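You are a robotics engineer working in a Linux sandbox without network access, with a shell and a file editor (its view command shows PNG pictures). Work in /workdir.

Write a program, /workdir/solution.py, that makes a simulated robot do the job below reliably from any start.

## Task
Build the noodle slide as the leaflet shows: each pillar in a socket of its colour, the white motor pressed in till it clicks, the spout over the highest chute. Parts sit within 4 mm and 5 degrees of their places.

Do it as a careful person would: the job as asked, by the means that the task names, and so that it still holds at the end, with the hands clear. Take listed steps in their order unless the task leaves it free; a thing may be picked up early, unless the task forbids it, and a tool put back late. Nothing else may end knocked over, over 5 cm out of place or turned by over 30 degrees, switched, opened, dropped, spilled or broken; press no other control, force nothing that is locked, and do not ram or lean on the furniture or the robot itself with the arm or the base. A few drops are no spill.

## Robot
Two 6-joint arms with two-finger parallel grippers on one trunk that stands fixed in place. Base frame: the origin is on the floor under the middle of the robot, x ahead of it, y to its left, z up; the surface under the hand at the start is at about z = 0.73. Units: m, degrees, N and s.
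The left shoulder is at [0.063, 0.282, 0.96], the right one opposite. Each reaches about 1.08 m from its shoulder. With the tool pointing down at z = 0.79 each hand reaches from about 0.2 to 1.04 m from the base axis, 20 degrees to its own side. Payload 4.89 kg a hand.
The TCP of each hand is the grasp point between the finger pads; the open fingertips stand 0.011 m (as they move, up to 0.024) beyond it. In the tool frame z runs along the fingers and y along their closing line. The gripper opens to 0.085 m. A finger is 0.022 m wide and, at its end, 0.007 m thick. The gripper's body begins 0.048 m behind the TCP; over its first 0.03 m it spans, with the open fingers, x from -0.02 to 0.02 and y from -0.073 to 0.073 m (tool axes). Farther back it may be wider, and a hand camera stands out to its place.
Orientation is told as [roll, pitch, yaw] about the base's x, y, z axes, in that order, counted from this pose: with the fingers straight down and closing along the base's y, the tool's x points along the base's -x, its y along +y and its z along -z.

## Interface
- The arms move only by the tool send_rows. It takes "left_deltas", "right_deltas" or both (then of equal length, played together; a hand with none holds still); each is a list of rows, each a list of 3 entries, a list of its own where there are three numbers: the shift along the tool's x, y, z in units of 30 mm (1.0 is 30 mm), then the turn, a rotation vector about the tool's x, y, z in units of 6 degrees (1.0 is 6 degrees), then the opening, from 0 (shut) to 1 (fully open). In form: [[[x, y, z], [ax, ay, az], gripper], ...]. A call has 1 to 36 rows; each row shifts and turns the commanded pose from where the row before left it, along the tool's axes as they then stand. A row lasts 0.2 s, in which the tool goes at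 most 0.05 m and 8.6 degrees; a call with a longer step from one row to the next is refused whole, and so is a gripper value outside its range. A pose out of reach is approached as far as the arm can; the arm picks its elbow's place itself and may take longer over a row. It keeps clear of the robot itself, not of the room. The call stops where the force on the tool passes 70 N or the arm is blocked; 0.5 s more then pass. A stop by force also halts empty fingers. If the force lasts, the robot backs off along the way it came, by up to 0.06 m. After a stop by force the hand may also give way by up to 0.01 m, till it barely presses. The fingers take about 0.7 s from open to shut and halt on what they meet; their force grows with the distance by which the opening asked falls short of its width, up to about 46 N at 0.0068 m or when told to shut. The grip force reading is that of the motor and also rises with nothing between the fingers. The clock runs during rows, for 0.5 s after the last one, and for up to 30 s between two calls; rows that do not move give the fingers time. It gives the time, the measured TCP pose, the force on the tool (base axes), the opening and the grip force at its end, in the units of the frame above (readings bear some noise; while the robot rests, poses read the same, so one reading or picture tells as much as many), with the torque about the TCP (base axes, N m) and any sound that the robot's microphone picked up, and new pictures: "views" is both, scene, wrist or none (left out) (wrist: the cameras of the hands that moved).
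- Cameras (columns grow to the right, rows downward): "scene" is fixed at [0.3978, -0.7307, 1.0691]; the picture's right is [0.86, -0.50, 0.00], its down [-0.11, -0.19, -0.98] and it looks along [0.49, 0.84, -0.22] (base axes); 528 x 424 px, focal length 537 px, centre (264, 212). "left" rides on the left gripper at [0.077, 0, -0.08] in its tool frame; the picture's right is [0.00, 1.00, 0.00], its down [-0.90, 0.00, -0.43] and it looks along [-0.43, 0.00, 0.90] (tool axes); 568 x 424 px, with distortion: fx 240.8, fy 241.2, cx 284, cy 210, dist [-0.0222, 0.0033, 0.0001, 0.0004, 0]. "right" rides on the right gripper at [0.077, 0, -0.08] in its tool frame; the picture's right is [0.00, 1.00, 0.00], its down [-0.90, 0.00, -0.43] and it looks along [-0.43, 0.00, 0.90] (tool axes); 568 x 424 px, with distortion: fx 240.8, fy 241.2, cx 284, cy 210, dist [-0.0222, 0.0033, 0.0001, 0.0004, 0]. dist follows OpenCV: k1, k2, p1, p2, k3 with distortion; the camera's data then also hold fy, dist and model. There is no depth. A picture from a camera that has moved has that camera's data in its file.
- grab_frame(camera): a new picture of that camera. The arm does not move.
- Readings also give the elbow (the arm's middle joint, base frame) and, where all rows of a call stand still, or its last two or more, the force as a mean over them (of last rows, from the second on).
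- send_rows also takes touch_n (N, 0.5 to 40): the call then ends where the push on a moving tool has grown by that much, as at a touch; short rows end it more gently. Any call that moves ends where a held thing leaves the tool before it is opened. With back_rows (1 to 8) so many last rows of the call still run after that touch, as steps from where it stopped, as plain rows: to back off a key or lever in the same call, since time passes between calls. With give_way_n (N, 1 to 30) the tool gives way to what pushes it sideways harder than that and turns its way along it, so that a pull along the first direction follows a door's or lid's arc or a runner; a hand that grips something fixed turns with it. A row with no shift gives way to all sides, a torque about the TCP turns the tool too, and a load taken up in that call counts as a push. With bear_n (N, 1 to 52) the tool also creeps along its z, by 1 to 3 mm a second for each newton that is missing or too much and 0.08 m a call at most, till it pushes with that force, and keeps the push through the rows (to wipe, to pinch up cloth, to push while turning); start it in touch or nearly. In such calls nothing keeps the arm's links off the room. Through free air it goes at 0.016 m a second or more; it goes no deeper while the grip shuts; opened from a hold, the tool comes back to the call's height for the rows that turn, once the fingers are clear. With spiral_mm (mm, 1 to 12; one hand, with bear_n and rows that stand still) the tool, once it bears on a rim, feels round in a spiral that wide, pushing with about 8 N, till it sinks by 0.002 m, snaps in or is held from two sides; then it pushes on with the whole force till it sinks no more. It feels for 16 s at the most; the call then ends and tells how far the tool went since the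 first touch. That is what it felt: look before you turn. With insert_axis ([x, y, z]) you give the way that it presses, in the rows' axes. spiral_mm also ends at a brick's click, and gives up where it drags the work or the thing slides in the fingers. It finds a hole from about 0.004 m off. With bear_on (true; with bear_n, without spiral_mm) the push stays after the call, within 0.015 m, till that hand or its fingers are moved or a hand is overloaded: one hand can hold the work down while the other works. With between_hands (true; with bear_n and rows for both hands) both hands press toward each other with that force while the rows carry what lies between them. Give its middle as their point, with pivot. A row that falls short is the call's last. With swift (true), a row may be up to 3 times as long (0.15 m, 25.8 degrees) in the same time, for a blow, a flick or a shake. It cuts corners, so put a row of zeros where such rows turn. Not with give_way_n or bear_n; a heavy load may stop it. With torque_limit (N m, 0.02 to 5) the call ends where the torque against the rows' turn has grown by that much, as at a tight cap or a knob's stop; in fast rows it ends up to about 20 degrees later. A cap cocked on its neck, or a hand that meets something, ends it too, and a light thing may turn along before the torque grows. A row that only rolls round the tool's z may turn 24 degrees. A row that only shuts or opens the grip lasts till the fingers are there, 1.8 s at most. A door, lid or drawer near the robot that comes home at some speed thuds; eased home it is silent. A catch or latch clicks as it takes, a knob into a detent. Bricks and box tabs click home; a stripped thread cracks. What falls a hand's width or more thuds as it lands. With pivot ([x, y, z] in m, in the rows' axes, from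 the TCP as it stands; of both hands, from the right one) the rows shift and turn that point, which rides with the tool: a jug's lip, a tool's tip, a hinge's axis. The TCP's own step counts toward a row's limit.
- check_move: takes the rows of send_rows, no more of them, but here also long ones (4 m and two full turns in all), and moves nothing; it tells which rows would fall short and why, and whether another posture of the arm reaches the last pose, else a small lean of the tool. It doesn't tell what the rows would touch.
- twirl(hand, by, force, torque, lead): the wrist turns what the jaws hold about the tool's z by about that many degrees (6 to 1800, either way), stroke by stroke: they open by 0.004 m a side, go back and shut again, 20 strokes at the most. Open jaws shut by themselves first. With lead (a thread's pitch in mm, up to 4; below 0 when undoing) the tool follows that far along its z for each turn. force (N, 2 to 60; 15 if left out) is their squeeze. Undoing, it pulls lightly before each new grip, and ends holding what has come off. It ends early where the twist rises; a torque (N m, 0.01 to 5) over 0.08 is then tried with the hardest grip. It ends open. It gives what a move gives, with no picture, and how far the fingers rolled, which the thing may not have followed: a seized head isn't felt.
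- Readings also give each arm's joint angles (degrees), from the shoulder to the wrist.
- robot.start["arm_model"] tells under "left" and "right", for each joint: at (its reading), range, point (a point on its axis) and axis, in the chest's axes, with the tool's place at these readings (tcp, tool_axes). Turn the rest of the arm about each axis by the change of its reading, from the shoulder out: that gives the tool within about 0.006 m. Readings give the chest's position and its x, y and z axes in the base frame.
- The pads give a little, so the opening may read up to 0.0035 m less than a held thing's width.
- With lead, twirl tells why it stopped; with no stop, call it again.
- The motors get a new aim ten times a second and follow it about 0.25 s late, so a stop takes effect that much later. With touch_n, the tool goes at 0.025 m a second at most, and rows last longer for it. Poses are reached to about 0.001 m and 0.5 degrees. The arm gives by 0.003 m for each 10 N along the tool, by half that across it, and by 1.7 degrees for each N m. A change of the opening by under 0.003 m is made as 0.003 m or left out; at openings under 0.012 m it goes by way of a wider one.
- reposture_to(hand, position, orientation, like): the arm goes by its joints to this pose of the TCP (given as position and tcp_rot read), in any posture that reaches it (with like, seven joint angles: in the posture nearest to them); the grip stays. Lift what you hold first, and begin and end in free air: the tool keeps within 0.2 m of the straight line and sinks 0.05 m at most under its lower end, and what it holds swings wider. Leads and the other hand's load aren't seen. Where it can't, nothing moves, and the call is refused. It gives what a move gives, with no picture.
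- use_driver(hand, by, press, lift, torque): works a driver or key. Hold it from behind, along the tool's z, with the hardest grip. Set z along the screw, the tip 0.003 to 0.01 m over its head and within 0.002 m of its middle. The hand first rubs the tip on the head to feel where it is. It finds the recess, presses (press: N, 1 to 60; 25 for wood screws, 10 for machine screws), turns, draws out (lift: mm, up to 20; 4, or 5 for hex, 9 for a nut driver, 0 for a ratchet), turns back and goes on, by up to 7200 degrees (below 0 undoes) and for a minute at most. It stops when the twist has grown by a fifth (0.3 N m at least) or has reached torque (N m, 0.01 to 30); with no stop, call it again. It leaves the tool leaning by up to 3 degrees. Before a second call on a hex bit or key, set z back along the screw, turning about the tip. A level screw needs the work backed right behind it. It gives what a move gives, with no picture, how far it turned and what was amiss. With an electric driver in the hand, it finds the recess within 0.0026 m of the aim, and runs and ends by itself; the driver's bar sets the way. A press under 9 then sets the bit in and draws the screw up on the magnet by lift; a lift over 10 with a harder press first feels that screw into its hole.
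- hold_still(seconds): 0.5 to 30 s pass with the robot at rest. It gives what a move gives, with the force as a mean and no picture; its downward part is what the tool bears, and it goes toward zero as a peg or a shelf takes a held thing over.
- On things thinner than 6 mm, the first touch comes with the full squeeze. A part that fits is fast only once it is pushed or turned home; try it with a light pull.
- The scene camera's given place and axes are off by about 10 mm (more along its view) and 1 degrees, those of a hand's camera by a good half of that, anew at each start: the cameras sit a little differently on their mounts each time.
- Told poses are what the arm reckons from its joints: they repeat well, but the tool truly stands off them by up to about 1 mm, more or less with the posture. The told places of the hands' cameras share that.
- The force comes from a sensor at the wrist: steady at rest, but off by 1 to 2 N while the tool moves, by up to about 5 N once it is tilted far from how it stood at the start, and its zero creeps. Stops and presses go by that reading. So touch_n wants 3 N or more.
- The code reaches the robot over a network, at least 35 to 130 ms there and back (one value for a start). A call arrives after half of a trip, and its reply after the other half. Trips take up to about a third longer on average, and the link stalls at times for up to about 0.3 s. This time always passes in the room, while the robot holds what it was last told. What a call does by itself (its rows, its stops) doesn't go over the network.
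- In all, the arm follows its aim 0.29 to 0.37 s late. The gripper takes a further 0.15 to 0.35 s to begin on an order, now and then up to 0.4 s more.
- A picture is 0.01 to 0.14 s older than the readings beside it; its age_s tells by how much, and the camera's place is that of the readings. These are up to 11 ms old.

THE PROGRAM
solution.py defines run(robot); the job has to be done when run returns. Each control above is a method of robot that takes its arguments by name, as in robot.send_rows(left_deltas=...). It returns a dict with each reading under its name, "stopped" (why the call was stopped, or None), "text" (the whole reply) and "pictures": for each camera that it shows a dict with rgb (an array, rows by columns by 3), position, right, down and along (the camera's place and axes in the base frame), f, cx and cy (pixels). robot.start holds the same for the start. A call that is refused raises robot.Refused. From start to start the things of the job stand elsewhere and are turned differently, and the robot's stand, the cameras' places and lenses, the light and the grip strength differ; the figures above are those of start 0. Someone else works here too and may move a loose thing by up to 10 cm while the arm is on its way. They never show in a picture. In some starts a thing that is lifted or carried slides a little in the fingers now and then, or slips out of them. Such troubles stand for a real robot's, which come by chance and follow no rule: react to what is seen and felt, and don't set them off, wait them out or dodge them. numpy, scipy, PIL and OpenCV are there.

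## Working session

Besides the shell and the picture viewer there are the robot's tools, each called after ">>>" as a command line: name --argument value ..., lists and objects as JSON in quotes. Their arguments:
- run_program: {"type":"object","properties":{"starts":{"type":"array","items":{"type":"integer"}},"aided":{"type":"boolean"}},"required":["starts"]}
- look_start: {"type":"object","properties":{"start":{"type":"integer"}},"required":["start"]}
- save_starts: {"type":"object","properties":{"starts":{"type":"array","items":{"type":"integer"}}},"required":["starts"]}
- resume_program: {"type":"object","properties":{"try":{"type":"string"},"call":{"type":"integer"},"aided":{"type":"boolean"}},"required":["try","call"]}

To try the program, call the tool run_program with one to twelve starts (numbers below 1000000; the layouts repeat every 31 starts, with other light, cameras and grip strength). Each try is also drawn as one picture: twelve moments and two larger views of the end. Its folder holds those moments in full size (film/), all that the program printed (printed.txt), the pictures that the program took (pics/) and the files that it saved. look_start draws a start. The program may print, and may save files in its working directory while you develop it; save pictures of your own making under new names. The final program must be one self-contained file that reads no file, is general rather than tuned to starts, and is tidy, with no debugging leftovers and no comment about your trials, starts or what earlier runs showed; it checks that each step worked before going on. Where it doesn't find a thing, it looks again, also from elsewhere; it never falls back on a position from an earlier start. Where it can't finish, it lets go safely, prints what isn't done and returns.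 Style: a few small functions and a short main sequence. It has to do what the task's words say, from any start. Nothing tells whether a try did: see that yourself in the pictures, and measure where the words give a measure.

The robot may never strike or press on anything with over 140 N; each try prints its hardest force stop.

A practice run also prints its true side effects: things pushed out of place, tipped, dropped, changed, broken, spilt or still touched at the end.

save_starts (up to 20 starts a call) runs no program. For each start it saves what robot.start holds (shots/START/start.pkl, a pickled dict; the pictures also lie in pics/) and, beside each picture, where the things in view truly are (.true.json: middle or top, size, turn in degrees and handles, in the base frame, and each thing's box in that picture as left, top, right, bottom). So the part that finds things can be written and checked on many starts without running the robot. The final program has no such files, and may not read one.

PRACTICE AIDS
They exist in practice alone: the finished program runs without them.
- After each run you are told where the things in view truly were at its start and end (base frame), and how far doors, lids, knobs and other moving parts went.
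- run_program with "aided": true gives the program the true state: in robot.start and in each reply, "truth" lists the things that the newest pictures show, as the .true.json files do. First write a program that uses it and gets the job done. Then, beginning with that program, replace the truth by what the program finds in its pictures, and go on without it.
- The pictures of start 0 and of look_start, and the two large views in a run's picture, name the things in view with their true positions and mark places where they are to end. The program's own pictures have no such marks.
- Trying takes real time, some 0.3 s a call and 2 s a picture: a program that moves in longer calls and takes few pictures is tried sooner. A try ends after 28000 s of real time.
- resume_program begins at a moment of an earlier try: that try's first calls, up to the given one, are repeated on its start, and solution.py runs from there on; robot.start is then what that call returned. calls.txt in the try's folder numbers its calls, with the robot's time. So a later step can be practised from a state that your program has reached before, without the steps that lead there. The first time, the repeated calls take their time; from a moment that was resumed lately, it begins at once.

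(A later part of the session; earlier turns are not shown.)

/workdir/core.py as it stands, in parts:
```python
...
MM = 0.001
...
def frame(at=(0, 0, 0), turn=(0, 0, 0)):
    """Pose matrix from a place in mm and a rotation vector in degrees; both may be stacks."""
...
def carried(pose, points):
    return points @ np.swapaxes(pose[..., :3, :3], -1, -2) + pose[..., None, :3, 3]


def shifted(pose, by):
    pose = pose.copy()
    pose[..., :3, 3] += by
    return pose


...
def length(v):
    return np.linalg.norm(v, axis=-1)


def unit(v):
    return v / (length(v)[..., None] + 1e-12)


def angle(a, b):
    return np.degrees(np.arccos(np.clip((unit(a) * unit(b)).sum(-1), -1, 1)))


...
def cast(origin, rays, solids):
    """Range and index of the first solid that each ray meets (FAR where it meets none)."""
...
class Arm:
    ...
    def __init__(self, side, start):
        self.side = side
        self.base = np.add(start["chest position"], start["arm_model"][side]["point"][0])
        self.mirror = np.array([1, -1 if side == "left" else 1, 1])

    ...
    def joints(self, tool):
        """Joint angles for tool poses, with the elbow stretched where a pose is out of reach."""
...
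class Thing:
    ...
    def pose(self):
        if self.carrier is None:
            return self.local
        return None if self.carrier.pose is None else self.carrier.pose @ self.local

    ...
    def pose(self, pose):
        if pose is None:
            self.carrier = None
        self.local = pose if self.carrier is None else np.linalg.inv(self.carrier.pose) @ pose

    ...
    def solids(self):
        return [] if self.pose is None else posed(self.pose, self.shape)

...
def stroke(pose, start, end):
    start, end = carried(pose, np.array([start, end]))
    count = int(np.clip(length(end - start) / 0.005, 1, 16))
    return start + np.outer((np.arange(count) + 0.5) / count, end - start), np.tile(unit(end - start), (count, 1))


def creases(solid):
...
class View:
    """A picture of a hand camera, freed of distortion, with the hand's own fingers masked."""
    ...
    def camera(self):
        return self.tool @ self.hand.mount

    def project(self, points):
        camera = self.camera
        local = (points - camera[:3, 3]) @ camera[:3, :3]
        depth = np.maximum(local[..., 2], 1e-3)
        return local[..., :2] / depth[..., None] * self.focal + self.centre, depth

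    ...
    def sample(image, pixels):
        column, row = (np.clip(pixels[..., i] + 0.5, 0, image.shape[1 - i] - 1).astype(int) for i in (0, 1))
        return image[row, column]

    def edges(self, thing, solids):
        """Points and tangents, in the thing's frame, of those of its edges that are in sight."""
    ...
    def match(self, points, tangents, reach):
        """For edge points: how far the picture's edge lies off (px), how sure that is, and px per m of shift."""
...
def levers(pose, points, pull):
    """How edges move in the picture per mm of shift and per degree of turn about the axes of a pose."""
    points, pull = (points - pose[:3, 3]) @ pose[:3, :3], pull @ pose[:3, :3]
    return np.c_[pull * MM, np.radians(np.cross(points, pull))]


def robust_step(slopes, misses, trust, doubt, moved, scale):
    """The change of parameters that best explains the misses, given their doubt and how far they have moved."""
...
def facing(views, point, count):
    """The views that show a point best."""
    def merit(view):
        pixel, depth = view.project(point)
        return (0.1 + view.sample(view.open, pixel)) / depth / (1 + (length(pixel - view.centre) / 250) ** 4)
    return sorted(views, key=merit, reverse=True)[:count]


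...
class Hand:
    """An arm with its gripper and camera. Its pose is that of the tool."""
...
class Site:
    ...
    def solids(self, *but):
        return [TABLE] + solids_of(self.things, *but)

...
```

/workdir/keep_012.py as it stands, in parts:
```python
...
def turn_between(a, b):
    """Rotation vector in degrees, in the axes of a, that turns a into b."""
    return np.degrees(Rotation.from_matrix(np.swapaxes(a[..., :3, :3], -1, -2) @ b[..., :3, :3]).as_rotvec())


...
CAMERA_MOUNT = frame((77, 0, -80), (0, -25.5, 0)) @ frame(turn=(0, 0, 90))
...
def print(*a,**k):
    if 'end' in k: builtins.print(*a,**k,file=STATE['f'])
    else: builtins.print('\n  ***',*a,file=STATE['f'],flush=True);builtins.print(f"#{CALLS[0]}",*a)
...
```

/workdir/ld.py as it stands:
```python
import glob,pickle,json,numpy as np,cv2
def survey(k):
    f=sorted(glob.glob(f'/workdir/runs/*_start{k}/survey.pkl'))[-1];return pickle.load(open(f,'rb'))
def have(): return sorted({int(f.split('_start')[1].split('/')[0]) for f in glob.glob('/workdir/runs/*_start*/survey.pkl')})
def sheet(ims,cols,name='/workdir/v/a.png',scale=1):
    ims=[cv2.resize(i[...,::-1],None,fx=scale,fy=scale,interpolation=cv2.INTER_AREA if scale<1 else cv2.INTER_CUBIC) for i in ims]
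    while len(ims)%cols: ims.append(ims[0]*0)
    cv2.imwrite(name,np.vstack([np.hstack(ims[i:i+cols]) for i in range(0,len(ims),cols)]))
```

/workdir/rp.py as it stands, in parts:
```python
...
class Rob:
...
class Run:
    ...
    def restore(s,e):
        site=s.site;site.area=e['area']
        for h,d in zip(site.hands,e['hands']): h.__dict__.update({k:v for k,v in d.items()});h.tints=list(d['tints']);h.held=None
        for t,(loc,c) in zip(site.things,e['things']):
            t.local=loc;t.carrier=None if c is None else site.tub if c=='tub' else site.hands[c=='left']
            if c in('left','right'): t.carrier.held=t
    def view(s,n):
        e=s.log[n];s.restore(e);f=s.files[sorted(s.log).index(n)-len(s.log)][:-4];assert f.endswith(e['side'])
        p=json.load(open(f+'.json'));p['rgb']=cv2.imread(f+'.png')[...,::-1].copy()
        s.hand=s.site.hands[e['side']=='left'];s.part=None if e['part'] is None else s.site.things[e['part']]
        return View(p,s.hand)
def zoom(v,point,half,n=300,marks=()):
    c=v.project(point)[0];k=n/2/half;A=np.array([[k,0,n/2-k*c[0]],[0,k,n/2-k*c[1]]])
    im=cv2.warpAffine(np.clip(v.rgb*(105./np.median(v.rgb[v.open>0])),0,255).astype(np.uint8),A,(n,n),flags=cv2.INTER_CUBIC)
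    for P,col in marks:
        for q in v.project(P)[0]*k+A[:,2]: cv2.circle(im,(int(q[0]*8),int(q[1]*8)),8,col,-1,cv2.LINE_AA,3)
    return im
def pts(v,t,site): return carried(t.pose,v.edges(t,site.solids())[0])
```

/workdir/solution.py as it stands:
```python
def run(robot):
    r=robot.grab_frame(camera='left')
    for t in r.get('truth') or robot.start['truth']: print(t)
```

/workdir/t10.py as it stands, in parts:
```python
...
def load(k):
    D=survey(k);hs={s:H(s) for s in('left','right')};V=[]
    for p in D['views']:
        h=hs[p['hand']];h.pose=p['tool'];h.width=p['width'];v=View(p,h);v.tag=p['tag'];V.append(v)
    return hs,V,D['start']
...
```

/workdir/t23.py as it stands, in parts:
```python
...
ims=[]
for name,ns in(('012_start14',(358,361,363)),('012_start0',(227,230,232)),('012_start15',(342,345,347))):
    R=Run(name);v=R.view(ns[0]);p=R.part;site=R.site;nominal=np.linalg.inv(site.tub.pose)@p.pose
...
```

```bash
cd /workdir && cp keep_012.py solution.py; cat > t24.py <<'E'
from rp import *
R=Run('012_start0');site=R.site
for n in sorted(R.log):
    if n>235: break
    e=R.log[n];R.restore(e);T=site.tub.pose
    if T is not None and n>30: print(n,e['side'][0],e['fn'][:8],T[:3,3]*1e3,round(np.degrees(np.arctan2(T[1,0],T[0,0])),2),end=' | ')
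print()
for h in site.hands: d=np.linalg.inv(CAMERA_MOUNT)@h.mount;print(h.side,d[:3,3]*1e3,turn_between(np.eye(4),d))
E
python t24.py
```

```text
32 l look [782.7  184.44 729.  ] 5.94 | 35 r look [782.7  184.44 729.  ] 5.94 | 37 r look [782.7  184.44 729.  ] 5.94 | 39 r look [782.7  184.44 729.  ] 5.94 | 41 r look [782.7  184.44 729.  ] 5.94 | 45 l take [782.72 184.54 728.91] 5.97 | 49 l take [782.72 184.54 728.91] 5.97 | 52 l take [782.72 184.54 728.91] 5.97 | 54 l line_up [782.72 184.54 728.91] 5.97 | 59 l put [783.01 183.68 729.24] 5.67 | 62 l take [782.94 183.92 729.55] 5.83 | 66 l take [782.94 183.92 729.55] 5.83 | 71 l take [782.94 183.92 729.55] 5.83 | 73 l line_up [782.94 183.92 729.55] 5.83 | 88 l put [784.05 183.86 729.28] 6.11 | 92 r take [783.32 184.25 728.77] 6.38 | 95 r take [783.32 184.25 728.77] 6.38 | 100 r take [783.32 184.25 728.77] 6.38 | 102 r line_up [783.32 184.25 728.77] 6.38 | 110 r put [781.97 185.95 729.11] 6.48 | 112 r take [781.52 185.86 729.44] 6.31 | 116 r take [781.52 185.86 729.44] 6.31 | 121 r take [781.52 185.86 729.44] 6.31 | 123 r line_up [781.52 185.86 729.44] 6.31 | 125 r line_up [781.41 185.23 729.08] 6.28 | 129 r line_up [781.86 185.34 728.93] 6.24 | 136 r put [781.68 185.28 728.92] 6.19 | 140 l take [781.69 185.26 729.08] 6.34 | 144 l take [781.69 185.26 729.08] 6.34 | 149 l take [781.69 185.26 729.08] 6.34 | 151 l line_up [781.69 185.26 729.08] 6.34 | 156 l put [781.73 183.52 729.88] 6.46 | 159 l take [781.7  183.51 730.52] 6.54 | 163 l take [781.7  183.51 730.52] 6.54 | 168 l take [781.7  183.51 730.52] 6.54 | 170 l line_up [781.7  183.51 730.52] 6.54 | 172 l line_up [782.58 183.56 729.83] 6.34 | 177 l line_up [782.77 183.37 729.41] 6.41 | 179 l line_up [782.86 183.68 729.17] 6.44 | 186 l put [783.05 183.85 728.91] 6.51 | 188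 l take [783.25 183.79 728.77] 6.71 | 191 l take [783.25 183.79 728.77] 6.71 | 195 l take [783.25 183.79 728.77] 6.71 | 197 l line_up [783.25 183.79 728.77] 6.71 | 200 l line_up [782.63 183.63 729.26] 6.48 | 208 l put [782.24 183.3  729.52] 6.55 | 211 l take [782.54 183.18 729.46] 6.89 | 215 l take [782.54 183.18 729.46] 6.89 | 219 l take [782.54 183.18 729.46] 6.89 | 221 l line_up [782.54 183.18 729.46] 6.89 | 227 l put [782.57 183.41 728.93] 6.55 | 230 l look [782.58 184.04 728.89] 6.61 | 232 l look [782.2  184.08 728.76] 6.4 | 234 l look [781.84 184.13 729.  ] 6.22 | 
right [1.38 3.7  2.77] [ 0.31  0.67 -0.23]
left [ 2.77 -4.69  5.46] [-0.21 -0.12 -0.32]
```

```bash
cd /workdir && cat > t24.py <<'E'
from rp import *
for name in ('012_start0','012_start14'):
  R=Run(name);site=R.site;D={'left':[],'right':[]}
  for n in sorted(R.log):
    e=R.log[n];R.restore(e);f=R.files[sorted(R.log).index(n)-len(R.log)][:-4];p=json.load(open(f+'.json'))
    C=np.eye(4);C[:3,:3]=np.array([p['right'],p['down'],p['along']]).T;C[:3,3]=p['position'];h=site.hands[e['side']=='left']
    d=np.linalg.inv(h.pose@CAMERA_MOUNT)@C;D[e['side']].append([n,*d[:3,3]*1e3,*turn_between(np.eye(4),d)])
  for s,d in D.items():
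    d=np.array(d);m=np.median(d,0);print(name,s,len(d),m[1:],'sd',d[:,1:].std(0),'max',abs(d-m)[:,1:].max(0))
print({k:v for k,v in p.items()})
E
python t24.py
```

```text
012_start0 left 61 [-0.15  0.41 -0.8   0.04 -0.01 -0.04] sd [0.34 0.29 0.2  0.05 0.06 0.04] max [1.06 0.62 0.45 0.15 0.12 0.1 ]
012_start0 right 33 [ 0.26 -0.42  0.86  0.03  0.01 -0.02] sd [0.48 0.46 0.27 0.06 0.06 0.05] max [1.1  0.92 0.66 0.12 0.11 0.1 ]
012_start14 left 108 [-0.04  0.41 -0.68  0.03 -0.04  0.07] sd [0.3  0.3  0.25 0.05 0.06 0.04] max [0.99 0.82 0.58 0.13 0.13 0.12]
012_start14 right 108 [ 0.17 -0.62  0.68  0.04 -0.05  0.07] sd [0.45 0.47 0.26 0.05 0.05 0.04] max [1.03 1.4  0.89 0.14 0.14 0.09]
{'position': [0.909, -0.2707, 1.0356], 'right': [-0.9523, 0.305, -0.0072], 'down': [0.2003, 0.6427, 0.7394], 'along': [0.2301, 0.7027, -0.6731], 'f': 240.8, 'cx': 284.0, 'cy': 210.0, 'fy': 241.2, 'dist': [-0.0222, 0.0033, 0.0001, 0.0004, 0], 'model': 'radial', 'age_s': 0.037}
```

```bash
cd /workdir && cat > t24.py <<'E'
from rp import *
for name in ('012_start0',):
  R=Run(name);site=R.site
  for n in sorted(R.log)[:62]:
    e=R.log[n];R.restore(e);f=R.files[sorted(R.log).index(n)-len(R.log)][:-4];p=json.load(open(f+'.json'))
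    C=np.eye(4);C[:3,:3]=np.array([p['right'],p['down'],p['along']]).T;C[:3,3]=p['position'];h=site.hands[e['side']=='left']
    d=np.linalg.inv(h.pose@CAMERA_MOUNT)@C
    if e['side']=='left': print(n,e['fn'][:6],'cam',d[:3,3]*1e3,turn_between(np.eye(4),d),'world',(C-h.pose@CAMERA_MOUNT)[:3,3]*1e3,np.degrees(h.arm.joints(h.pose)).round(0))
for s in('left','right'):
    p=json.load(open(f'start0/pics/000_{s}.json'));C=np.eye(4);C[:3,:3]=np.array([p['right'],p['down'],p['along']]).T;C[:3,3]=p['position']
    r=Rob();r.start=R.start;h=Hand(r,s);d=np.linalg.inv(h.pose@CAMERA_MOUNT)@C;print(s,d[:3,3]*1e3,turn_between(np.eye(4),d))
E
python t24.py
```

```text
16 look cam [-0.05  0.56 -0.47] [-0.11  0.01 -0.01] world [-0.12 -0.22  0.69] [ -13.   29.   70.    2.   86. -121.]
18 look cam [ 0.37  0.39 -0.86] [-0.06  0.05 -0.01] world [ 0.09 -0.37  0.94] [  12.   54.   25.    4.   89. -169.]
20 look cam [ 0.1   1.01 -0.54] [-0.04 -0.06  0.  ] world [ 0.01 -0.29  1.11] [  -8.   43.   45.   10.   70. -118.]
22 look cam [ 0.27 -0.06 -1.02] [0.05 0.07 0.  ] world [ 0.02 -0.1   1.05] [-7. 56. 21. 17. 68. 87.]
24 look cam [-0.29  0.98 -0.49] [ 0.09 -0.03 -0.08] world [ 0.06 -0.41  1.06] [ -3.  11. 101. -18.  76. -37.]
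26 look cam [-0.55  0.3  -0.68] [ 0.08  0.03 -0.04] world [ 0.02 -0.15  0.91] [ -2.   3. 137. -29.  77.  57.]
28 look cam [-0.81  0.22 -0.79] [ 0.08  0.06 -0.05] world [ 0.44 -0.36  1.  ] [-35.   9. 113.  -2.  74.  23.]
30 look cam [ 0.33  0.2  -1.21] [0.01 0.01 0.04] world [-0.11 -0.31  1.23] [-19.  51.  49.  -8.  80. 132.]
32 look cam [ 0.91  0.03 -0.86] [ 0.11  0.07 -0.04] world [-0.48 -0.43  1.07] [ -8.  62.  32.   0.  63. 126.]
45 take cam [-0.16  0.39 -0.96] [ 0.05 -0.05 -0.1 ] world [ 0.04 -0.16  1.03] [-26.  27. 106.   1.  90.   4.]
49 take cam [-0.47  0.34 -0.98] [ 0.03  0.   -0.06] world [ 0.14 -0.46  1.03] [-26.  33. 107.   1.  90.   4.]
52 take cam [-0.19  0.11 -0.98] [ 0.1  -0.01 -0.07] world [-0.18 -0.32  0.93] [-26.  31. 107.   0.  90.   3.]
54 line_u cam [-0.24  0.52 -0.81] [-0.01 -0.07 -0.11] world [-0.11 -0.27  0.95] [  2.  38.  91.   0.  91. -52.]
59 put cam [-0.3   0.79 -0.75] [-0.03 -0.03 -0.09] world [-0.   -0.51  1.01] [  2.  35.  89.   1.  91. -52.]
62 take cam [-0.2   0.3  -0.82] [ 0.07 -0.   -0.02] world [-0.02 -0.22  0.87] [-15.  22. 112.   0.  90.  -1.]
66 take cam [-0.47  0.31 -1.12] [ 0.12 -0.03 -0.  ] world [-0.08 -0.51  1.14] [-15.  29. 115.  -0.  90.  -1.]
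71 take cam [-0.24  0.17 -0.98] [ 0.05 -0.03  0.01] world [-0.2  -0.31  0.95] [-15.  26. 114.  -1.  91.  -0.]
73 line_u cam [-0.34  0.41 -0.85] [ 0.08 -0.06 -0.05] world [-0.01 -0.37  0.93] [  4.  32. 100.   2.  92.  -5.]
88 put cam [-0.23  0.45 -0.96] [ 0.07 -0.08 -0.  ] world [ 0.   -0.28  1.05] [ 4. 31. 98.  2. 92. -5.]
140 take cam [ 0.23  0.09 -0.95] [0.06 0.05 0.04] world [-0.23 -0.32  0.9 ] [-11.  61.  38.   0.  90.  78.]
144 take cam [-0.15  0.14 -0.97] [0.04 0.11 0.01] world [ 0.14 -0.29  0.93] [-11.  64.  42.  -0.  90.  78.]
149 take cam [ 0.15  0.06 -0.67] [ 0.1   0.08 -0.02] world [-0.15 -0.23  0.63] [-11.  62.  40.  -0.  89.  78.]
151 line_u cam [-0.36  0.88 -0.71] [-0.01 -0.01 -0.  ] world [-0.29 -0.56  1.01] [ 10.  38.  80.   1.  92. -73.]
156 put cam [ 0.02  0.9  -0.72] [-0.08 -0.09 -0.05] world [ 0.08 -0.53  1.02] [ 11.  36.  78.   1.  92. -73.]
159 take cam [-0.36  0.28 -1.19] [-0.04 -0.06 -0.1 ] world [-0.41 -0.17  1.2 ] [30. 57. 41.  0. 90. -0.]
163 take cam [-0.19  0.49 -0.62] [ 0.01 -0.07 -0.07] world [ 0.05 -0.25  0.77] [31. 60. 44. -0. 90. -0.]
168 take cam [-0.43  0.44 -0.73] [ 0.01 -0.06 -0.08] world [-0.16 -0.41  0.85] [31. 58. 43. -1. 90. -0.]
170 line_u cam [-0.5   0.33 -0.79] [ 0.06  0.03 -0.06] world [ 0.02 -0.52  0.85] [15. 48. 62.  1. 91. 21.]
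172 line_u cam [-0.01  0.56 -0.81] [ 0.06 -0.04 -0.05] world [ 0.22 -0.    0.96] [14. 50. 59.  4. 90. 21.]
177 line_u cam [-0.19  0.12 -0.73] [ 0.06 -0.07 -0.06] world [-0.12 -0.22  0.73] [14. 50. 57.  5. 89. 21.]
179 line_u cam [-0.34  0.3  -0.88] [ 0.05 -0.07 -0.07] world [-0.02 -0.36  0.92] [14. 50. 59.  3. 90. 21.]
186 put cam [-0.16  0.22 -0.8 ] [ 0.08 -0.06 -0.02] world [-0.07 -0.19  0.82] [14. 49. 56.  4. 90. 21.]
188 take cam [-0.39  0.56 -0.61] [-0.02 -0.02 -0.09] world [-0.17 -0.35  0.82] [ 37.  60.  41. -15.  92.   7.]
191 take cam [-0.34  0.71 -0.87] [ 0.03 -0.05 -0.04] world [-0.19 -0.28  1.12] [ 37.  66.  38. -15.  92.   7.]
195 take cam [ 0.1   0.6  -0.44] [ 0.04 -0.08 -0.04] world [0.19 0.   0.72] [ 37.  65.  36. -15.  92.   7.]
197 line_u cam [-0.44  0.69 -0.89] [ 0.05 -0.06 -0.04] world [-0.13 -0.45  1.11] [ 13.  49.  65. -15.  93.   5.]
200 line_u cam [-0.14  0.75 -0.69] [ 0.02 -0.01 -0.04] world [ 0.07 -0.17  1.01] [ 13.  49.  67. -16.  92.   5.]
208 put cam [-0.33  0.68 -0.68] [ 0.02 -0.05 -0.05] world [ 0.   -0.35  0.96] [ 14.  45.  70. -16.  93.   5.]
211 take cam [-0.04  0.33 -1.06] [ 0.06  0.09 -0.04] world [ 0.04 -0.14  1.1 ] [-12.  49.  62.   0.  89.  77.]
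215 take cam [ 0.19  0.06 -0.74] [ 0.06  0.09 -0.04] world [-0.2  -0.25  0.7 ] [-12.  53.  64.   0.  89.  77.]
219 take cam [-0.14  0.15 -0.92] [ 0.07  0.11 -0.04] world [ 0.14 -0.25  0.9 ] [-12.  51.  63.   0.  89.  77.]
left [-0.3   0.34 -0.95] [ 0.07 -0.07 -0.06]
right [ 0.44 -0.8   0.51] [ 0.03 -0.07 -0.02]
```

```bash
cd /workdir && ls runs/013_start0/pics | tail -3; cat > t24.py <<'E'
from rp import *
R=Run('012_start0');site=R.site;ims=[]
T=frame((782.3,183.2,730),(0,0,6.0))
for n in (221,227,230,232):
    v=R.view(n);p=R.part;site.tub.pose=T
    if n>221: p.pose=T@frame((25,-85,109),(0,0,180))
    ims.append(zoom(v,p.centre,200,600,[(pts(v,p,site),(255,0,255)),(pts(v,site.tub,site),(0,255,255))]))
f=sorted(glob.glob('runs/013_start0/pics/*left.png'))[-1];im=cv2.imread(f)[...,::-1]
print(f,abs(im.astype(int)-cv2.imread(R.files[sorted(R.log).index(232)-len(R.log)])[...,::-1]).mean())
sheet(ims,2)
E
python t24.py
```

```text
270_left.png
271_left.json
271_left.png
runs/013_start0/pics/271_left.png 1.1977671848702276
```

View /workdir/v/a.png

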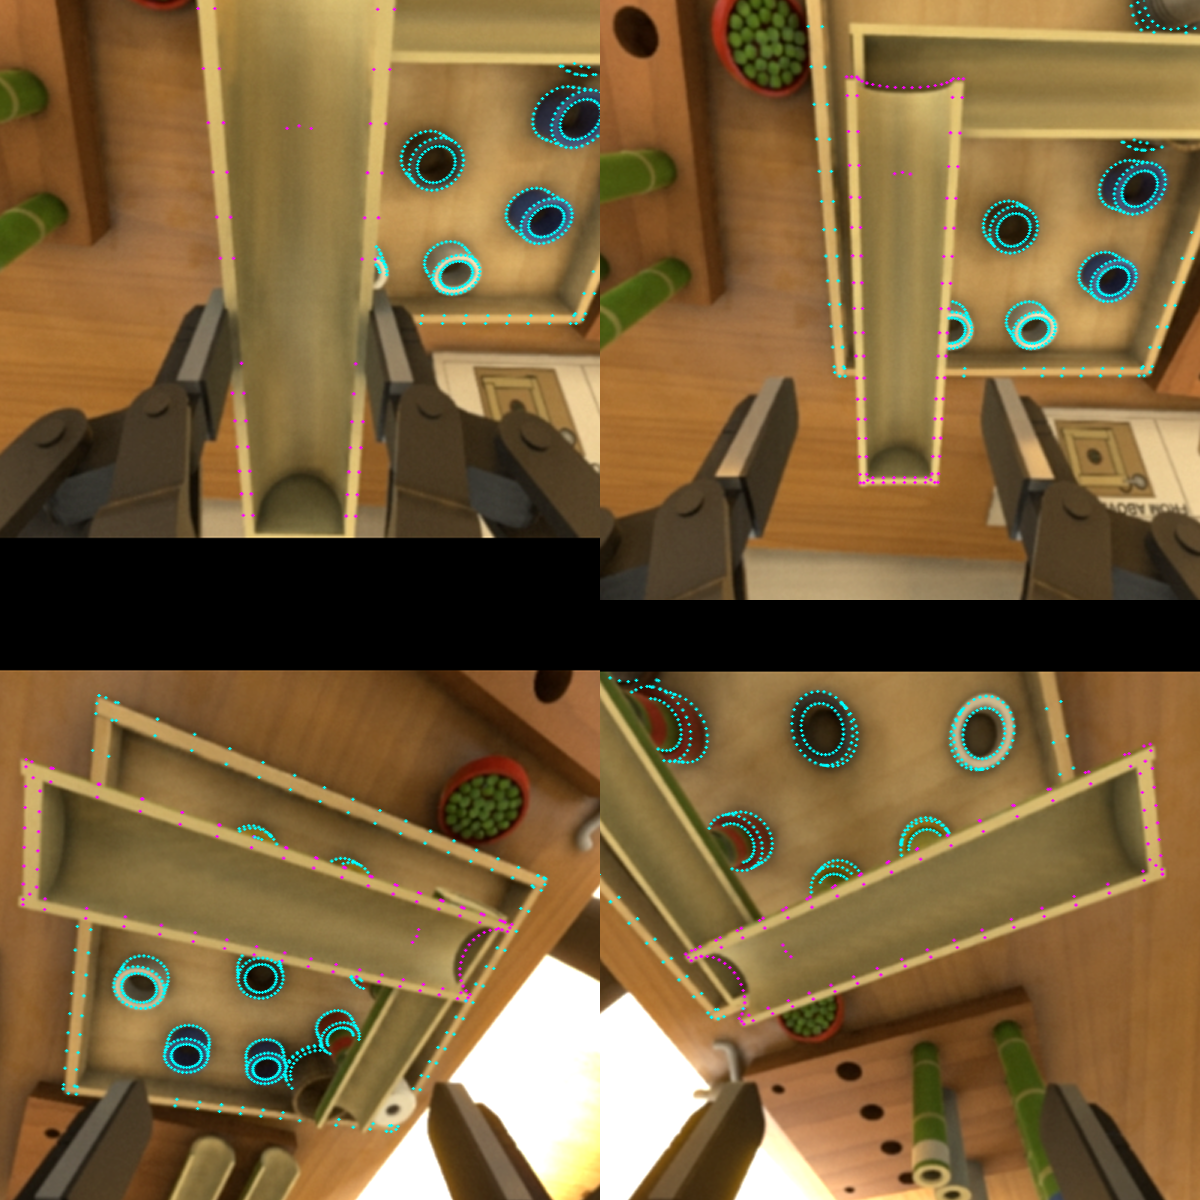

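```bash
cd /workdir && cat > ba.py <<'E'
"""bundle adjustment helpers on logged runs"""
from rp import *
def campose(p):
    C=np.eye(4);C[:3,:3]=Rotation.from_matrix(np.array([p['right'],p['down'],p['along']]).T).as_matrix();C[:3,3]=p['position'];return C
def cview(R,n):
    v=R.view(n);f=R.files[sorted(R.log).index(n)-len(R.log)][:-4];v.told=v.tool;v.tool=v.cam=campose(json.load(open(f+'.json')))@np.linalg.inv(CAMERA_MOUNT);v.n=n;return v
def adjust(site,V,things,world=True,use='cam',its=(4,3,2,2,2)):
    W={h.side:np.zeros(3) for h in site.hands};N=18+3*len(things)
    doubt=np.array(([10]*3+[2]*3+[1e-3,1e-3,5 if world else 1e-3])*2+[5,5,3]*len(things),float);doubt[15:17]=5 if world else 1e-3;moved=np.zeros(N)
    for it,reach in enumerate(its):
        S=[];O=[];T=[]
        for v in V:
            v.tool=shifted(getattr(v,use),W[v.hand.side]*MM);k=9*(v.hand.side=='left')
            for i,t in enumerate(things):
                P,Tn=v.edges(t,site.solids())
                if len(P)<5: continue
                P=carried(t.pose,P);off,tr,pull=v.match(P,Tn@t.pose[:3,:3].T,reach);s=np.zeros((len(P),N))
                s[:,k:k+6]=-levers(v.camera,P,pull);s[:,k+6:k+9]=-pull*MM;s[:,18+3*i:21+3*i]=levers(t.pose,P,pull)[:,[0,1,5]]
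                S.append(s);O.append(off);T.append(tr)
        S,O,T=map(np.concatenate,(S,O,T));st=robust_step(S,O,T,doubt,moved,.25*reach);moved+=st
        for j,h in enumerate(site.hands): h.mount=h.mount@frame(st[9*j:9*j+3],st[9*j+3:9*j+6]);W[h.side]=W[h.side]+st[9*j+6:9*j+9]
        for i,t in enumerate(things): t.pose=t.pose@frame((*st[18+3*i:20+3*i],0),(0,0,st[20+3*i]))
    r=O-S@st;return W,(T*np.exp(-(r/.9)**2)).sum()/len(r),np.median(abs(r[T>.8]))
def mounts(site): return ' '.join(f"{(d:=np.linalg.inv(CAMERA_MOUNT)@h.mount)[:3,3]*1e3}{turn_between(np.eye(4),d)}" for h in site.hands)
E
cat > t24.py <<'E'
from ba import *
for name in ('012_start0','012_start11','012_start14','012_start15'):
    R=Run(name);site=R.site;ns=[n for n in sorted(R.log) if R.log[n]['fn']=='look' and R.log[n]['part'] is None];V=[cview(R,n) for n in ns]
    first=min(n for n in R.log if R.log[n]['fn']=='take')
    for use,world in(('told',False),('cam',False),('cam',True)):
        R.restore(R.log[first]);T=site.tub.pose.copy();T[2,3]=.73;site.tub.pose=T
        W,m,md=adjust(site,V,[site.tub],world,use);T=site.tub.pose
        print(name[4:],use,world,'m%.3f md%.3f'%(m,md),T[:2,3]*1e3,'%.2f'%np.degrees(np.arctan2(T[1,0],T[0,0])),mounts(site),*W.values())
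E
python t24.py
```

```text
start0 told False m0.610 md0.502 [782.56 184.96] 6.02 [2.04 3.53 3.17][ 0.3   0.58 -0.18] [ 3.04 -4.06  4.59][-0.21 -0.16 -0.38] [ 0. -0.  0.] [-0.  0.  0.]
start0 cam False m0.591 md0.521 [781.98 184.36] 5.94 [2.15 3.62 2.55][ 0.22  0.53 -0.05] [ 2.46 -4.19  5.26][-0.19 -0.1  -0.27] [ 0. -0.  0.] [-0.  0. -0.]
start0 cam True m0.615 md0.492 [781.83 185.41] 6.04 [2.14 2.65 3.64][ 0.23  0.55 -0.22] [ 2.47 -4.64  5.49][-0.21 -0.09 -0.28] [ 0.   -0.    2.12] [-0.48  1.48  0.16]
start11 told False m0.692 md0.395 [709.94  75.12] -89.92 [-3.21  6.88  1.08][-0.38 -0.15 -0.67] [ 0.96 -0.51 -2.  ][-0.42  0.27 -0.18] [-0.  0.  0.] [ 0. -0.  0.]
start11 cam False m0.697 md0.390 [709.1   75.04] -89.93 [-3.03  7.32  0.18][-0.42 -0.18 -0.75] [ 0.61 -0.07 -0.87][-0.31  0.28 -0.06] [-0. -0.  0.] [ 0.  0. -0.]
start11 cam True m0.705 md0.377 [709.36  75.29] -89.93 [-3.36  6.71  1.3 ][-0.43 -0.13 -0.74] [ 0.63 -0.17 -1.31][-0.34  0.29 -0.08] [ 0.   -0.    1.14] [ 0.25  0.5  -0.4 ]
start14 told False m0.670 md0.408 [745.74  61.59] -83.62 [ 1.59  1.27 -8.75][-0.07  0.03  0.59] [  0.43   5.33 -11.82][-0.51  0.32 -0.08] [-0. -0. -0.] [0. 0. 0.]
start14 cam False m0.660 md0.424 [745.09  61.09] -83.67 [ 1.49  1.64 -9.58][-0.09  0.09  0.52] [  0.56   5.7  -11.21][-0.41  0.3  -0.07] [ 0. -0.  0.] [-0.  0. -0.]
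start14 cam True m0.669 md0.408 [744.96  61.35] -83.63 [ 1.59  1.09 -8.93][-0.13  0.07  0.5 ] [  0.59   5.28 -11.55][-0.5   0.32 -0.14] [ 0.   -0.    0.87] [-0.45  0.37 -0.5 ]
start15 told False m0.673 md0.407 [669.79 110.1 ] -90.07 [-1.78  0.36  6.64][-0.06 -0.26 -0.1 ] [1.81 2.38 5.27][-0.    0.11  0.18] [ 0. -0. -0.] [-0.  0. -0.]
start15 cam False m0.699 md0.370 [669.71 109.72] -90.08 [-1.03  0.83  5.85][-0.02 -0.36 -0.08] [2.3  1.03 5.26][-0.13  0.05  0.17] [ 0. -0.  0.] [-0.  0. -0.]
start15 cam True m0.716 md0.344 [669.68 110.17] -90.06 [-0.98  0.22  6.35][-0.08 -0.39 -0.08] [2.2  0.51 5.28][-0.18  0.09  0.14] [ 0.   -0.    0.58] [-0.21  0.91  0.25]
```

```bash
cd /workdir && cat >> ba.py <<'E'
def labelled(thing,eye):
    out=[]
    for i,s in enumerate(thing.shape):
        if s.role=='filler': continue
        for j,(P,T) in enumerate(creases(s)):
            L=carried(np.linalg.inv(s.pose),P);Tl=T@s.pose[:3,:3]
            if s.radius<FAR: e1=unit(L*(1,1,0));e2=np.tile(UP,(len(P),1));lab=f"{i}{s.colour[:3]} r{length(L[0,:2])*1e3:.1f} z{L[0,2]*1e3:.1f} (dr,dz)"
            else:
                ax=[k for k in range(3) if abs(Tl[0,k])<.5];e1,e2=(np.tile(np.eye(3)[k],(len(P),1)) for k in ax);lab=f"{i}{s.colour[:3]} "+' '.join(f"{'xyz'[k]}{L[0,k]*1e3:.1f}" for k in ax)
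            out.append((lab,P,T,e1@s.pose[:3,:3].T,e2@s.pose[:3,:3].T))
        local=(eye-s.pose[:3,3])@s.pose[:3,:3]
        if s.role=='body' and 1.2*s.radius<length(local[:2]):
            for b in np.arctan2(local[1],local[0])+np.array([-1,1])*np.arccos(s.radius/length(local[:2])):
                x,y=s.radius*np.cos(b),s.radius*np.sin(b)
                if x>=s.low[0]:
                    P,T=stroke(s.pose,(x,y,s.low[2]),(x,y,s.high[2]));e1=np.tile(s.pose[:3,:3]@(np.cos(b),np.sin(b),0),(len(P),1));out.append((f"{i}{s.colour[:3]} contour r{s.radius*1e3:.1f}",P,T,e1,0*e1))
    return out
def collect(D,v,t,site,reach=2,key=lambda s:s):
    vis={tuple(p.round(6)) for p in v.edges(t,site.solids())[0]}
    for lab,P,T,e1,e2 in labelled(t,carried(np.linalg.inv(t.pose),v.camera[:3,3])[0]):
        k=np.array([tuple(p.round(6)) in vis for p in P])
        if k.any():
            Rm=t.pose[:3,:3].T;off,tr,pull=v.match(carried(t.pose,P[k]),T[k]@Rm,reach)
            D.setdefault(key(lab),[]).append(np.c_[(pull*(e1[k]@Rm)).sum(1)*MM,(pull*(e2[k]@Rm)).sum(1)*MM,off,tr])
def report(D,least=30):
    for lab,rows in D.items():
        A=np.vstack(rows)
        if len(A)<least: continue
        st=robust_step(A[:,:2],A[:,2],A[:,3],np.array([1.,1.]),np.zeros(2),.6);r=A[:,2]-A[:,:2]@st
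        print(f"{lab:34s} n{len(A):5d} trust{A[:,3].mean():.2f} good{(A[:,3]*np.exp(-(r/.9)**2)).mean():.2f} d={st}")
E
cat > t24.py <<'E'
from ba import *
D={}
for name in ('012_start0','012_start11','012_start14','012_start15'):
    R=Run(name);site=R.site;ns=[n for n in sorted(R.log) if R.log[n]['fn']=='look' and R.log[n]['part'] is None];V=[cview(R,n) for n in ns]
    first=min(n for n in R.log if R.log[n]['fn']=='take');R.restore(R.log[first]);T=site.tub.pose.copy();T[2,3]=.73;site.tub.pose=T
    adjust(site,V,[site.tub])
    for v in V:
        if length(v.camera[:3,3]-site.tub.centre)<.42: collect(D,v,site.tub,site,key=lambda s:s.lstrip('0123456789') if ' r1' in s else s)
report(D)
E
python t24.py
```

```text
1any x-4.0 y-138.0                 n   85 trust0.89 good0.67 d=[0.22 0.45]
1any x-4.0 z36.0                   n  573 trust0.98 good0.67 d=[-0.1  -0.96]
1any y-138.0 z36.0                 n   33 trust0.88 good0.63 d=[-0.11 -0.7 ]
1any y138.0 z36.0                  n   33 trust1.00 good0.59 d=[-0.5  -0.28]
1any x4.0 y-138.0                  n   47 trust0.67 good0.46 d=[-0.05 -0.13]
1any x4.0 z36.0                    n  585 trust0.98 good0.69 d=[-0.33 -0.69]
2any x-158.0 y-4.0                 n   85 trust0.89 good0.67 d=[0.22 0.45]
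2any x-158.0 z36.0                 n   34 trust0.92 good0.61 d=[ 0.23 -0.92]
2any y-4.0 z36.0                   n  568 trust0.91 good0.68 d=[-0.09 -1.41]
2any y4.0 z36.0                    n  577 trust0.96 good0.72 d=[-0.33 -0.68]
2any x158.0 y-4.0                  n   72 trust0.79 good0.55 d=[-0.3   0.54]
2any x158.0 z36.0                  n   32 trust0.91 good0.51 d=[-0.17 -0.13]
3any x-4.0 y-138.0                 n   37 trust0.51 good0.34 d=[ 0.03 -0.02]
3any x-4.0 z36.0                   n  595 trust0.98 good0.77 d=[0.05 0.38]
3any y-138.0 z36.0                 n   32 trust0.94 good0.55 d=[ 0.07 -0.29]
3any y138.0 z36.0                  n   35 trust0.99 good0.82 d=[-0.1  0.2]
3any x4.0 y-138.0                  n   72 trust0.79 good0.55 d=[-0.3   0.54]
3any x4.0 z36.0                    n  585 trust0.98 good0.75 d=[-0.2   0.35]
4any x-158.0 z36.0                 n   33 trust0.97 good0.53 d=[-0.09  0.17]
4any y-4.0 z36.0                   n  620 trust0.98 good0.75 d=[-0.09 -0.12]
4any y4.0 z36.0                    n  617 trust1.00 good0.76 d=[-0.29  0.74]
4any x158.0 z36.0                  n   35 trust0.97 good0.74 d=[-0.28  0.48]
red r17.5 z12.0 (dr,dz)            n 1355 trust1.00 good0.86 d=[-0.49 -0.01]
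red r17.5 z32.0 (dr,dz)            n 2495 trust0.98 good0.77 d=[-0.05 -0.19]
red r12.2 z32.0 (dr,dz)            n 2502 trust0.93 good0.66 d=[ 0.25 -0.76]
red contour r17.5                  n  637 trust1.00 good0.88 d=[-0.32  0.  ]
yel r17.5 z12.0 (dr,dz)            n 1270 trust0.99 good0.76 d=[-0.49 -0.32]
yel r17.5 z32.0 (dr,dz)            n 2395 trust0.97 good0.73 d=[ 0.07 -0.31]
yel r12.2 z32.0 (dr,dz)            n 2400 trust0.99 good0.72 d=[ 0.45 -0.5 ]
yel contour r17.5                  n  579 trust0.99 good0.82 d=[-0.12  0.  ]
whi r17.5 z12.0 (dr,dz)            n 1269 trust0.79 good0.58 d=[-0.44 -0.03]
whi r17.5 z32.0 (dr,dz)            n 2413 trust0.99 good0.85 d=[0.2  0.44]
whi r12.2 z32.0 (dr,dz)            n 2422 trust1.00 good0.81 d=[-0.07 -0.44]
whi contour r17.5                  n  600 trust0.96 good0.79 d=[-0.18  0.  ]
blu r17.5 z12.0 (dr,dz)            n 1265 trust0.99 good0.82 d=[-0.62  0.25]
blu r17.5 z32.0 (dr,dz)            n 2421 trust0.96 good0.78 d=[0.11 0.08]
blu r12.2 z32.0 (dr,dz)            n 2429 trust0.94 good0.74 d=[-0.02 -0.46]
blu contour r17.5                  n  593 trust1.00 good0.89 d=[-0.38  0.  ]
bla r17.5 z12.0 (dr,dz)            n  649 trust1.00 good0.92 d=[-0.51  0.36]
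bla r17.5 z32.0 (dr,dz)            n 1209 trust0.97 good0.81 d=[-0.16 -0.2 ]
bla r12.2 z32.0 (dr,dz)            n 1216 trust0.84 good0.61 d=[-0.01 -0.96]
bla contour r17.5                  n  300 trust1.00 good0.93 d=[-0.44  0.  ]
14any r27.0 z12.0 (dr,dz)          n  629 trust0.97 good0.61 d=[-0.07  0.17]
14any r27.0 z18.5 (dr,dz)          n 1242 trust0.97 good0.64 d=[ 0.14 -0.18]
14any r23.3 z18.5 (dr,dz)          n 1252 trust0.94 good0.52 d=[ 0.24 -0.57]
14any contour r27.0                n   78 trust0.96 good0.72 d=[0.13 0.  ]
15any r30.5 z12.0 (dr,dz)          n  665 trust0.91 good0.61 d=[-0.13  0.36]
15any r30.5 z14.0 (dr,dz)          n 1209 trust0.92 good0.56 d=[ 0.09 -0.55]
15any r25.7 z14.0 (dr,dz)          n 1253 trust0.99 good0.68 d=[-0.16 -0.08]
15any contour r30.5                n   72 trust0.83 good0.55 d=[-0.4  0. ]
2any x-158.0 y4.0                  n   59 trust0.79 good0.53 d=[0.11 0.29]
1any x-4.0 z0.0                    n  118 trust0.98 good0.86 d=[0.23 0.98]
1any x-4.0 y138.0                  n   87 trust0.84 good0.61 d=[ 0.26 -0.41]
4any x-158.0 y-4.0                 n   51 trust0.78 good0.60 d=[-0.02  0.32]
4any x-158.0 y4.0                  n   87 trust0.84 good0.61 d=[ 0.26 -0.41]
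2any x158.0 y4.0                   n   43 trust0.67 good0.44 d=[ 0.15 -0.33]
3any x4.0 y138.0                   n   71 trust0.96 good0.69 d=[-0.12 -0.59]
4any x158.0 y-4.0                  n   45 trust0.82 good0.50 d=[-0.23 -0.23]
4any x158.0 y4.0                   n   71 trust0.96 good0.69 d=[-0.12 -0.59]
1any x4.0 y138.0                   n   45 trust0.64 good0.32 d=[-0.01 -0.24]
4any y4.0 z0.0                     n   68 trust0.94 good0.67 d=[-0.9   0.02]
3any x-4.0 y138.0                  n   33 trust0.82 good0.42 d=[ 0.07 -0.13]
3any x4.0 z0.0                     n   44 trust1.00 good0.85 d=[-0.28  0.38]
2any y-4.0 z0.0                    n   79 trust1.00 good0.90 d=[0.61 0.83]
```

```bash
cd /workdir && cat > t24.py <<'E'
from ba import *
import core
G=[1]
def contrast(self, pixels, normals, reach):
    steps = np.arange(-reach - 1, reach + 1.1, 0.5)
    across = pixels[:, None] + steps[:, None] * normals[:, None]
    spots = (across + np.array([-1.0, 0.0, 1.0])[:, None, None, None] * (normals[:, None, ::-1] * (1, -1))).astype(np.float32)
    profile = sum(cv2.remap(self.lin, spot, None, cv2.INTER_LINEAR, borderMode=cv2.BORDER_REPLICATE) / 3 for spot in spots)
    change = (profile[:, 2:] - profile[:, :-2]) / profile.mean(1, keepdims=True)/G[0]
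    return steps[1:-1], length(change - 0.5 * change.mean(2, keepdims=True))
View.contrast=contrast
runs=[]
for name in ('012_start0','012_start11','012_start14','012_start15'):
    R=Run(name);ns=[n for n in sorted(R.log) if R.log[n]['fn']=='look' and R.log[n]['part'] is None];V=[cview(R,n) for n in ns]
    for v in V:
        f=R.files[sorted(R.log).index(v.n)-len(R.log)];v.raw=cv2.imread(f)[...,::-1];v.dist=np.array(json.load(open(f[:-3]+'json'))['dist']);v.colours=v.grain=None
    runs.append((R,V))
for g in (1,1.6,2.2):
  G[0]=g;D={}
  for R,V in runs:
    site=R.site
    for v in V: v.lin=cv2.GaussianBlur(cv2.undistort((v.raw+np.float32(10))**g,v.lens,v.dist),(0,0),.5)
    first=min(n for n in R.log if R.log[n]['fn']=='take');R.restore(R.log[first]);T=site.tub.pose.copy();T[2,3]=.73;site.tub.pose=T
    W,m,md=adjust(site,V,[site.tub]);print(g,'m%.3f md%.3f'%(m,md),mounts(site))
    E={}
    for v in V:
        if length(v.camera[:3,3]-site.tub.centre)<.42: collect(E,v,site.tub,site,key=lambda s:s.lstrip('0123456789'))
    E={k:v for k,v in E.items() if k[:3] in('bla','whi') and ('contour' in k)};report(E)
E
python t24.py
```

```text
1 m0.605 md0.498 [2.31 2.75 3.54][ 0.24  0.53 -0.23] [ 2.52 -4.61  5.47][-0.21 -0.1  -0.28]
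whi contour r17.5                  n  160 trust0.96 good0.80 d=[-0.07  0.  ]
bla contour r17.5                  n   80 trust1.00 good0.91 d=[-0.46  0.  ]
1 m0.704 md0.375 [-3.3   6.67  1.32][-0.44 -0.14 -0.74] [ 0.65 -0.18 -1.31][-0.34  0.29 -0.09]
whi contour r17.5                  n  160 trust0.96 good0.85 d=[-0.2  0. ]
bla contour r17.5                  n   80 trust1.00 good0.97 d=[-0.31  0.  ]
1 m0.665 md0.406 [ 1.59  1.05 -8.96][-0.14  0.07  0.5 ] [  0.6    5.28 -11.56][-0.5   0.32 -0.14]
whi contour r17.5                  n  136 trust0.91 good0.72 d=[-0.28  0.  ]
bla contour r17.5                  n   68 trust1.00 good0.91 d=[-0.4  0. ]
1 m0.714 md0.340 [-0.99  0.3   6.33][-0.07 -0.39 -0.09] [2.15 0.53 5.28][-0.18  0.1   0.14]
whi contour r17.5                  n  144 trust0.98 good0.81 d=[-0.17  0.  ]
bla contour r17.5                  n   72 trust1.00 good0.94 d=[-0.57  0.  ]
1.6 m0.613 md0.461 [1.83 3.07 3.32][ 0.26  0.59 -0.22] [ 2.56 -4.68  5.36][-0.22 -0.1  -0.28]
whi contour r17.5                  n  160 trust0.95 good0.78 d=[-0.22  0.  ]
bla contour r17.5                  n   80 trust1.00 good0.92 d=[-0.25  0.  ]
1.6 m0.695 md0.374 [-3.2   6.6   1.35][-0.44 -0.15 -0.75] [ 0.81 -0.15 -1.38][-0.34  0.26 -0.09]
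whi contour r17.5                  n  160 trust0.96 good0.84 d=[-0.29  0.  ]
bla contour r17.5                  n   80 trust1.00 good0.97 d=[-0.17  0.  ]
1.6 m0.656 md0.394 [ 1.5   1.07 -8.92][-0.14  0.08  0.5 ] [  0.5    5.43 -11.55][-0.48  0.33 -0.13]
whi contour r17.5                  n  136 trust0.90 good0.72 d=[-0.36  0.  ]
bla contour r17.5                  n   68 trust1.00 good0.91 d=[-0.24  0.  ]
1.6 m0.710 md0.320 [-1.2   0.28  6.25][-0.08 -0.36 -0.08] [2.21 0.62 5.27][-0.17  0.09  0.14]
whi contour r17.5                  n  144 trust0.95 good0.78 d=[-0.29  0.  ]
bla contour r17.5                  n   72 trust1.00 good0.94 d=[-0.36  0.  ]
2.2 m0.604 md0.458 [1.77 3.15 3.18][ 0.26  0.6  -0.22] [ 2.55 -4.65  5.37][-0.21 -0.1  -0.27]
whi contour r17.5                  n  160 trust0.92 good0.75 d=[-0.34  0.  ]
bla contour r17.5                  n   80 trust1.00 good0.90 d=[-0.04  0.  ]
2.2 m0.681 md0.379 [-3.08  6.53  1.41][-0.45 -0.16 -0.75] [ 0.87 -0.13 -1.43][-0.34  0.26 -0.1 ]
whi contour r17.5                  n  160 trust0.96 good0.82 d=[-0.37  0.  ]
bla contour r17.5                  n   80 trust1.00 good0.96 d=[-0.05  0.  ]
2.2 m0.641 md0.400 [ 1.46  1.   -8.9 ][-0.15  0.09  0.5 ] [  0.46   5.53 -11.55][-0.47  0.33 -0.13]
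whi contour r17.5                  n  136 trust0.89 good0.71 d=[-0.43  0.  ]
bla contour r17.5                  n   68 trust1.00 good0.91 d=[-0.1  0. ]
2.2 m0.694 md0.322 [-1.29  0.23  6.2 ][-0.09 -0.34 -0.08] [2.23 0.66 5.23][-0.16  0.08  0.14]
whi contour r17.5                  n  144 trust0.94 good0.78 d=[-0.41  0.  ]
bla contour r17.5                  n   72 trust1.00 good0.94 d=[-0.2  0. ]
```

```bash
cd /workdir && cat > t24.py <<'E'
from ba import *
prof={}
for name in ('012_start0','012_start11','012_start14','012_start15'):
    R=Run(name);site=R.site;ns=[n for n in sorted(R.log) if R.log[n]['fn']=='look' and R.log[n]['part'] is None];V=[cview(R,n) for n in ns]
    first=min(n for n in R.log if R.log[n]['fn']=='take');R.restore(R.log[first]);T=site.tub.pose.copy();T[2,3]=.73;site.tub.pose=T
    adjust(site,V,[site.tub])
    for c,L in PILLAR_LENGTH.items():
        for p in site.kit[c]:
            z=.735 if p.pose[2,3]>.7325 else .73
            p.pose=frame((*p.pose[:2,3]*1e3,z*1e3));fit(p,facing(V,p.centre,8),site.solids(p),(3,3,0,0,0,0))
            for v in V:
                eye=v.camera[:3,3];d=eye-p.centre
                if length(d)>.36 or angle(d,UP)<32: continue
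                zs=np.arange(-5,L+5,.5)*MM;f=unit(d*(1,1,0));s=np.cross(UP,f);us=np.arange(-16,16.1,.5)*MM
                P=p.pose[:3,3]+zs[:,None,None]*UP+us[:,None]*s+np.sqrt(np.maximum(.012**2-us**2,0))[:,None]*f
                px=v.project(P)[0].astype(np.float32);im=cv2.remap(v.rgb,px,None,cv2.INTER_CUBIC).astype(float)
                mid=P[:,len(us)//2];ok=(cast(eye,unit(mid-eye),site.solids(p))[0]>length(mid-eye))&(v.sample(v.open,px[:,len(us)//2])>0)
                prof.setdefault(c,[]).append((im*ok[:,None,None],ok))
out=np.zeros((520,5*80,3),np.uint8)
for i,(c,rows) in enumerate(prof.items()):
    A=sum(r[0] for r in rows)/(sum(r[1] for r in rows)[:,None,None]+1e-6);out[-len(A):,80*i:80*i+A.shape[1]]=np.clip(A[::-1]*1.4,0,255)
    m=A[:,24:41].mean(1);zs=np.arange(-5,PILLAR_LENGTH[c]+5,.5);b=m[:,0]-cv2.blur(m[:,:1],(1,31))[:,0]
    print(c,len(rows),[(float(zs[k]),round(b[k])) for k in range(2,len(b)-2) if b[k]>5 and b[k]==b[max(k-8,0):k+9].max()])
    g=length(np.gradient(np.log(m+10),axis=0));print('   edges',[(float(zs[k])) for k in range(2,len(b)-2) if g[k]>.03 and g[k]==g[max(k-3,0):k+4].max()])
cv2.imwrite('v/a.png',cv2.resize(out[...,::-1],None,fx=2,fy=2,interpolation=cv2.INTER_CUBIC))
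E
python t24.py
```

```text
red 4 [(0.0, 55), (36.0, 10), (41.5, 10), (53.0, 36)]
   edges [-0.5, 2.0, 33.0, 45.5, 49.5]
yellow 20 [(23.0, 57), (50.5, 27), (81.5, 23), (90.0, 16), (99.0, 26)]
   edges [22.5, 29.5, 33.0, 48.0, 53.0, 67.5, 79.0, 96.5, 100.5]
white 16 [(23.0, 35), (50.5, 19), (105.5, 23), (128.0, 24), (136.5, 16), (145.5, 33)]
   edges [22.5, 48.0, 53.0, 103.0, 107.5, 111.5, 125.5, 140.5, 144.0]
blue 25 [(23.0, 21), (50.0, 15), (105.5, 21), (160.5, 25), (171.5, 6), (193.0, 25)]
   edges [22.5, 47.5, 52.5, 60.0, 103.0, 108.0, 124.5, 158.0, 163.0, 172.5, 187.0, 191.0, 194.5]
black 14 [(24.5, 37), (55.0, 14), (106.0, 10), (134.0, 8), (149.5, 8), (166.5, 14), (216.5, 12), (240.0, 73)]
   edges [24.0, 28.0, 48.0, 53.0, 57.0, 103.0, 105.5, 108.5, 112.5, 125.0, 133.5, 138.0, 149.0, 151.5, 158.0, 163.5, 167.5, 187.0, 206.0, 217.0, 221.0, 226.5, 234.5, 238.5, 243.0]
```

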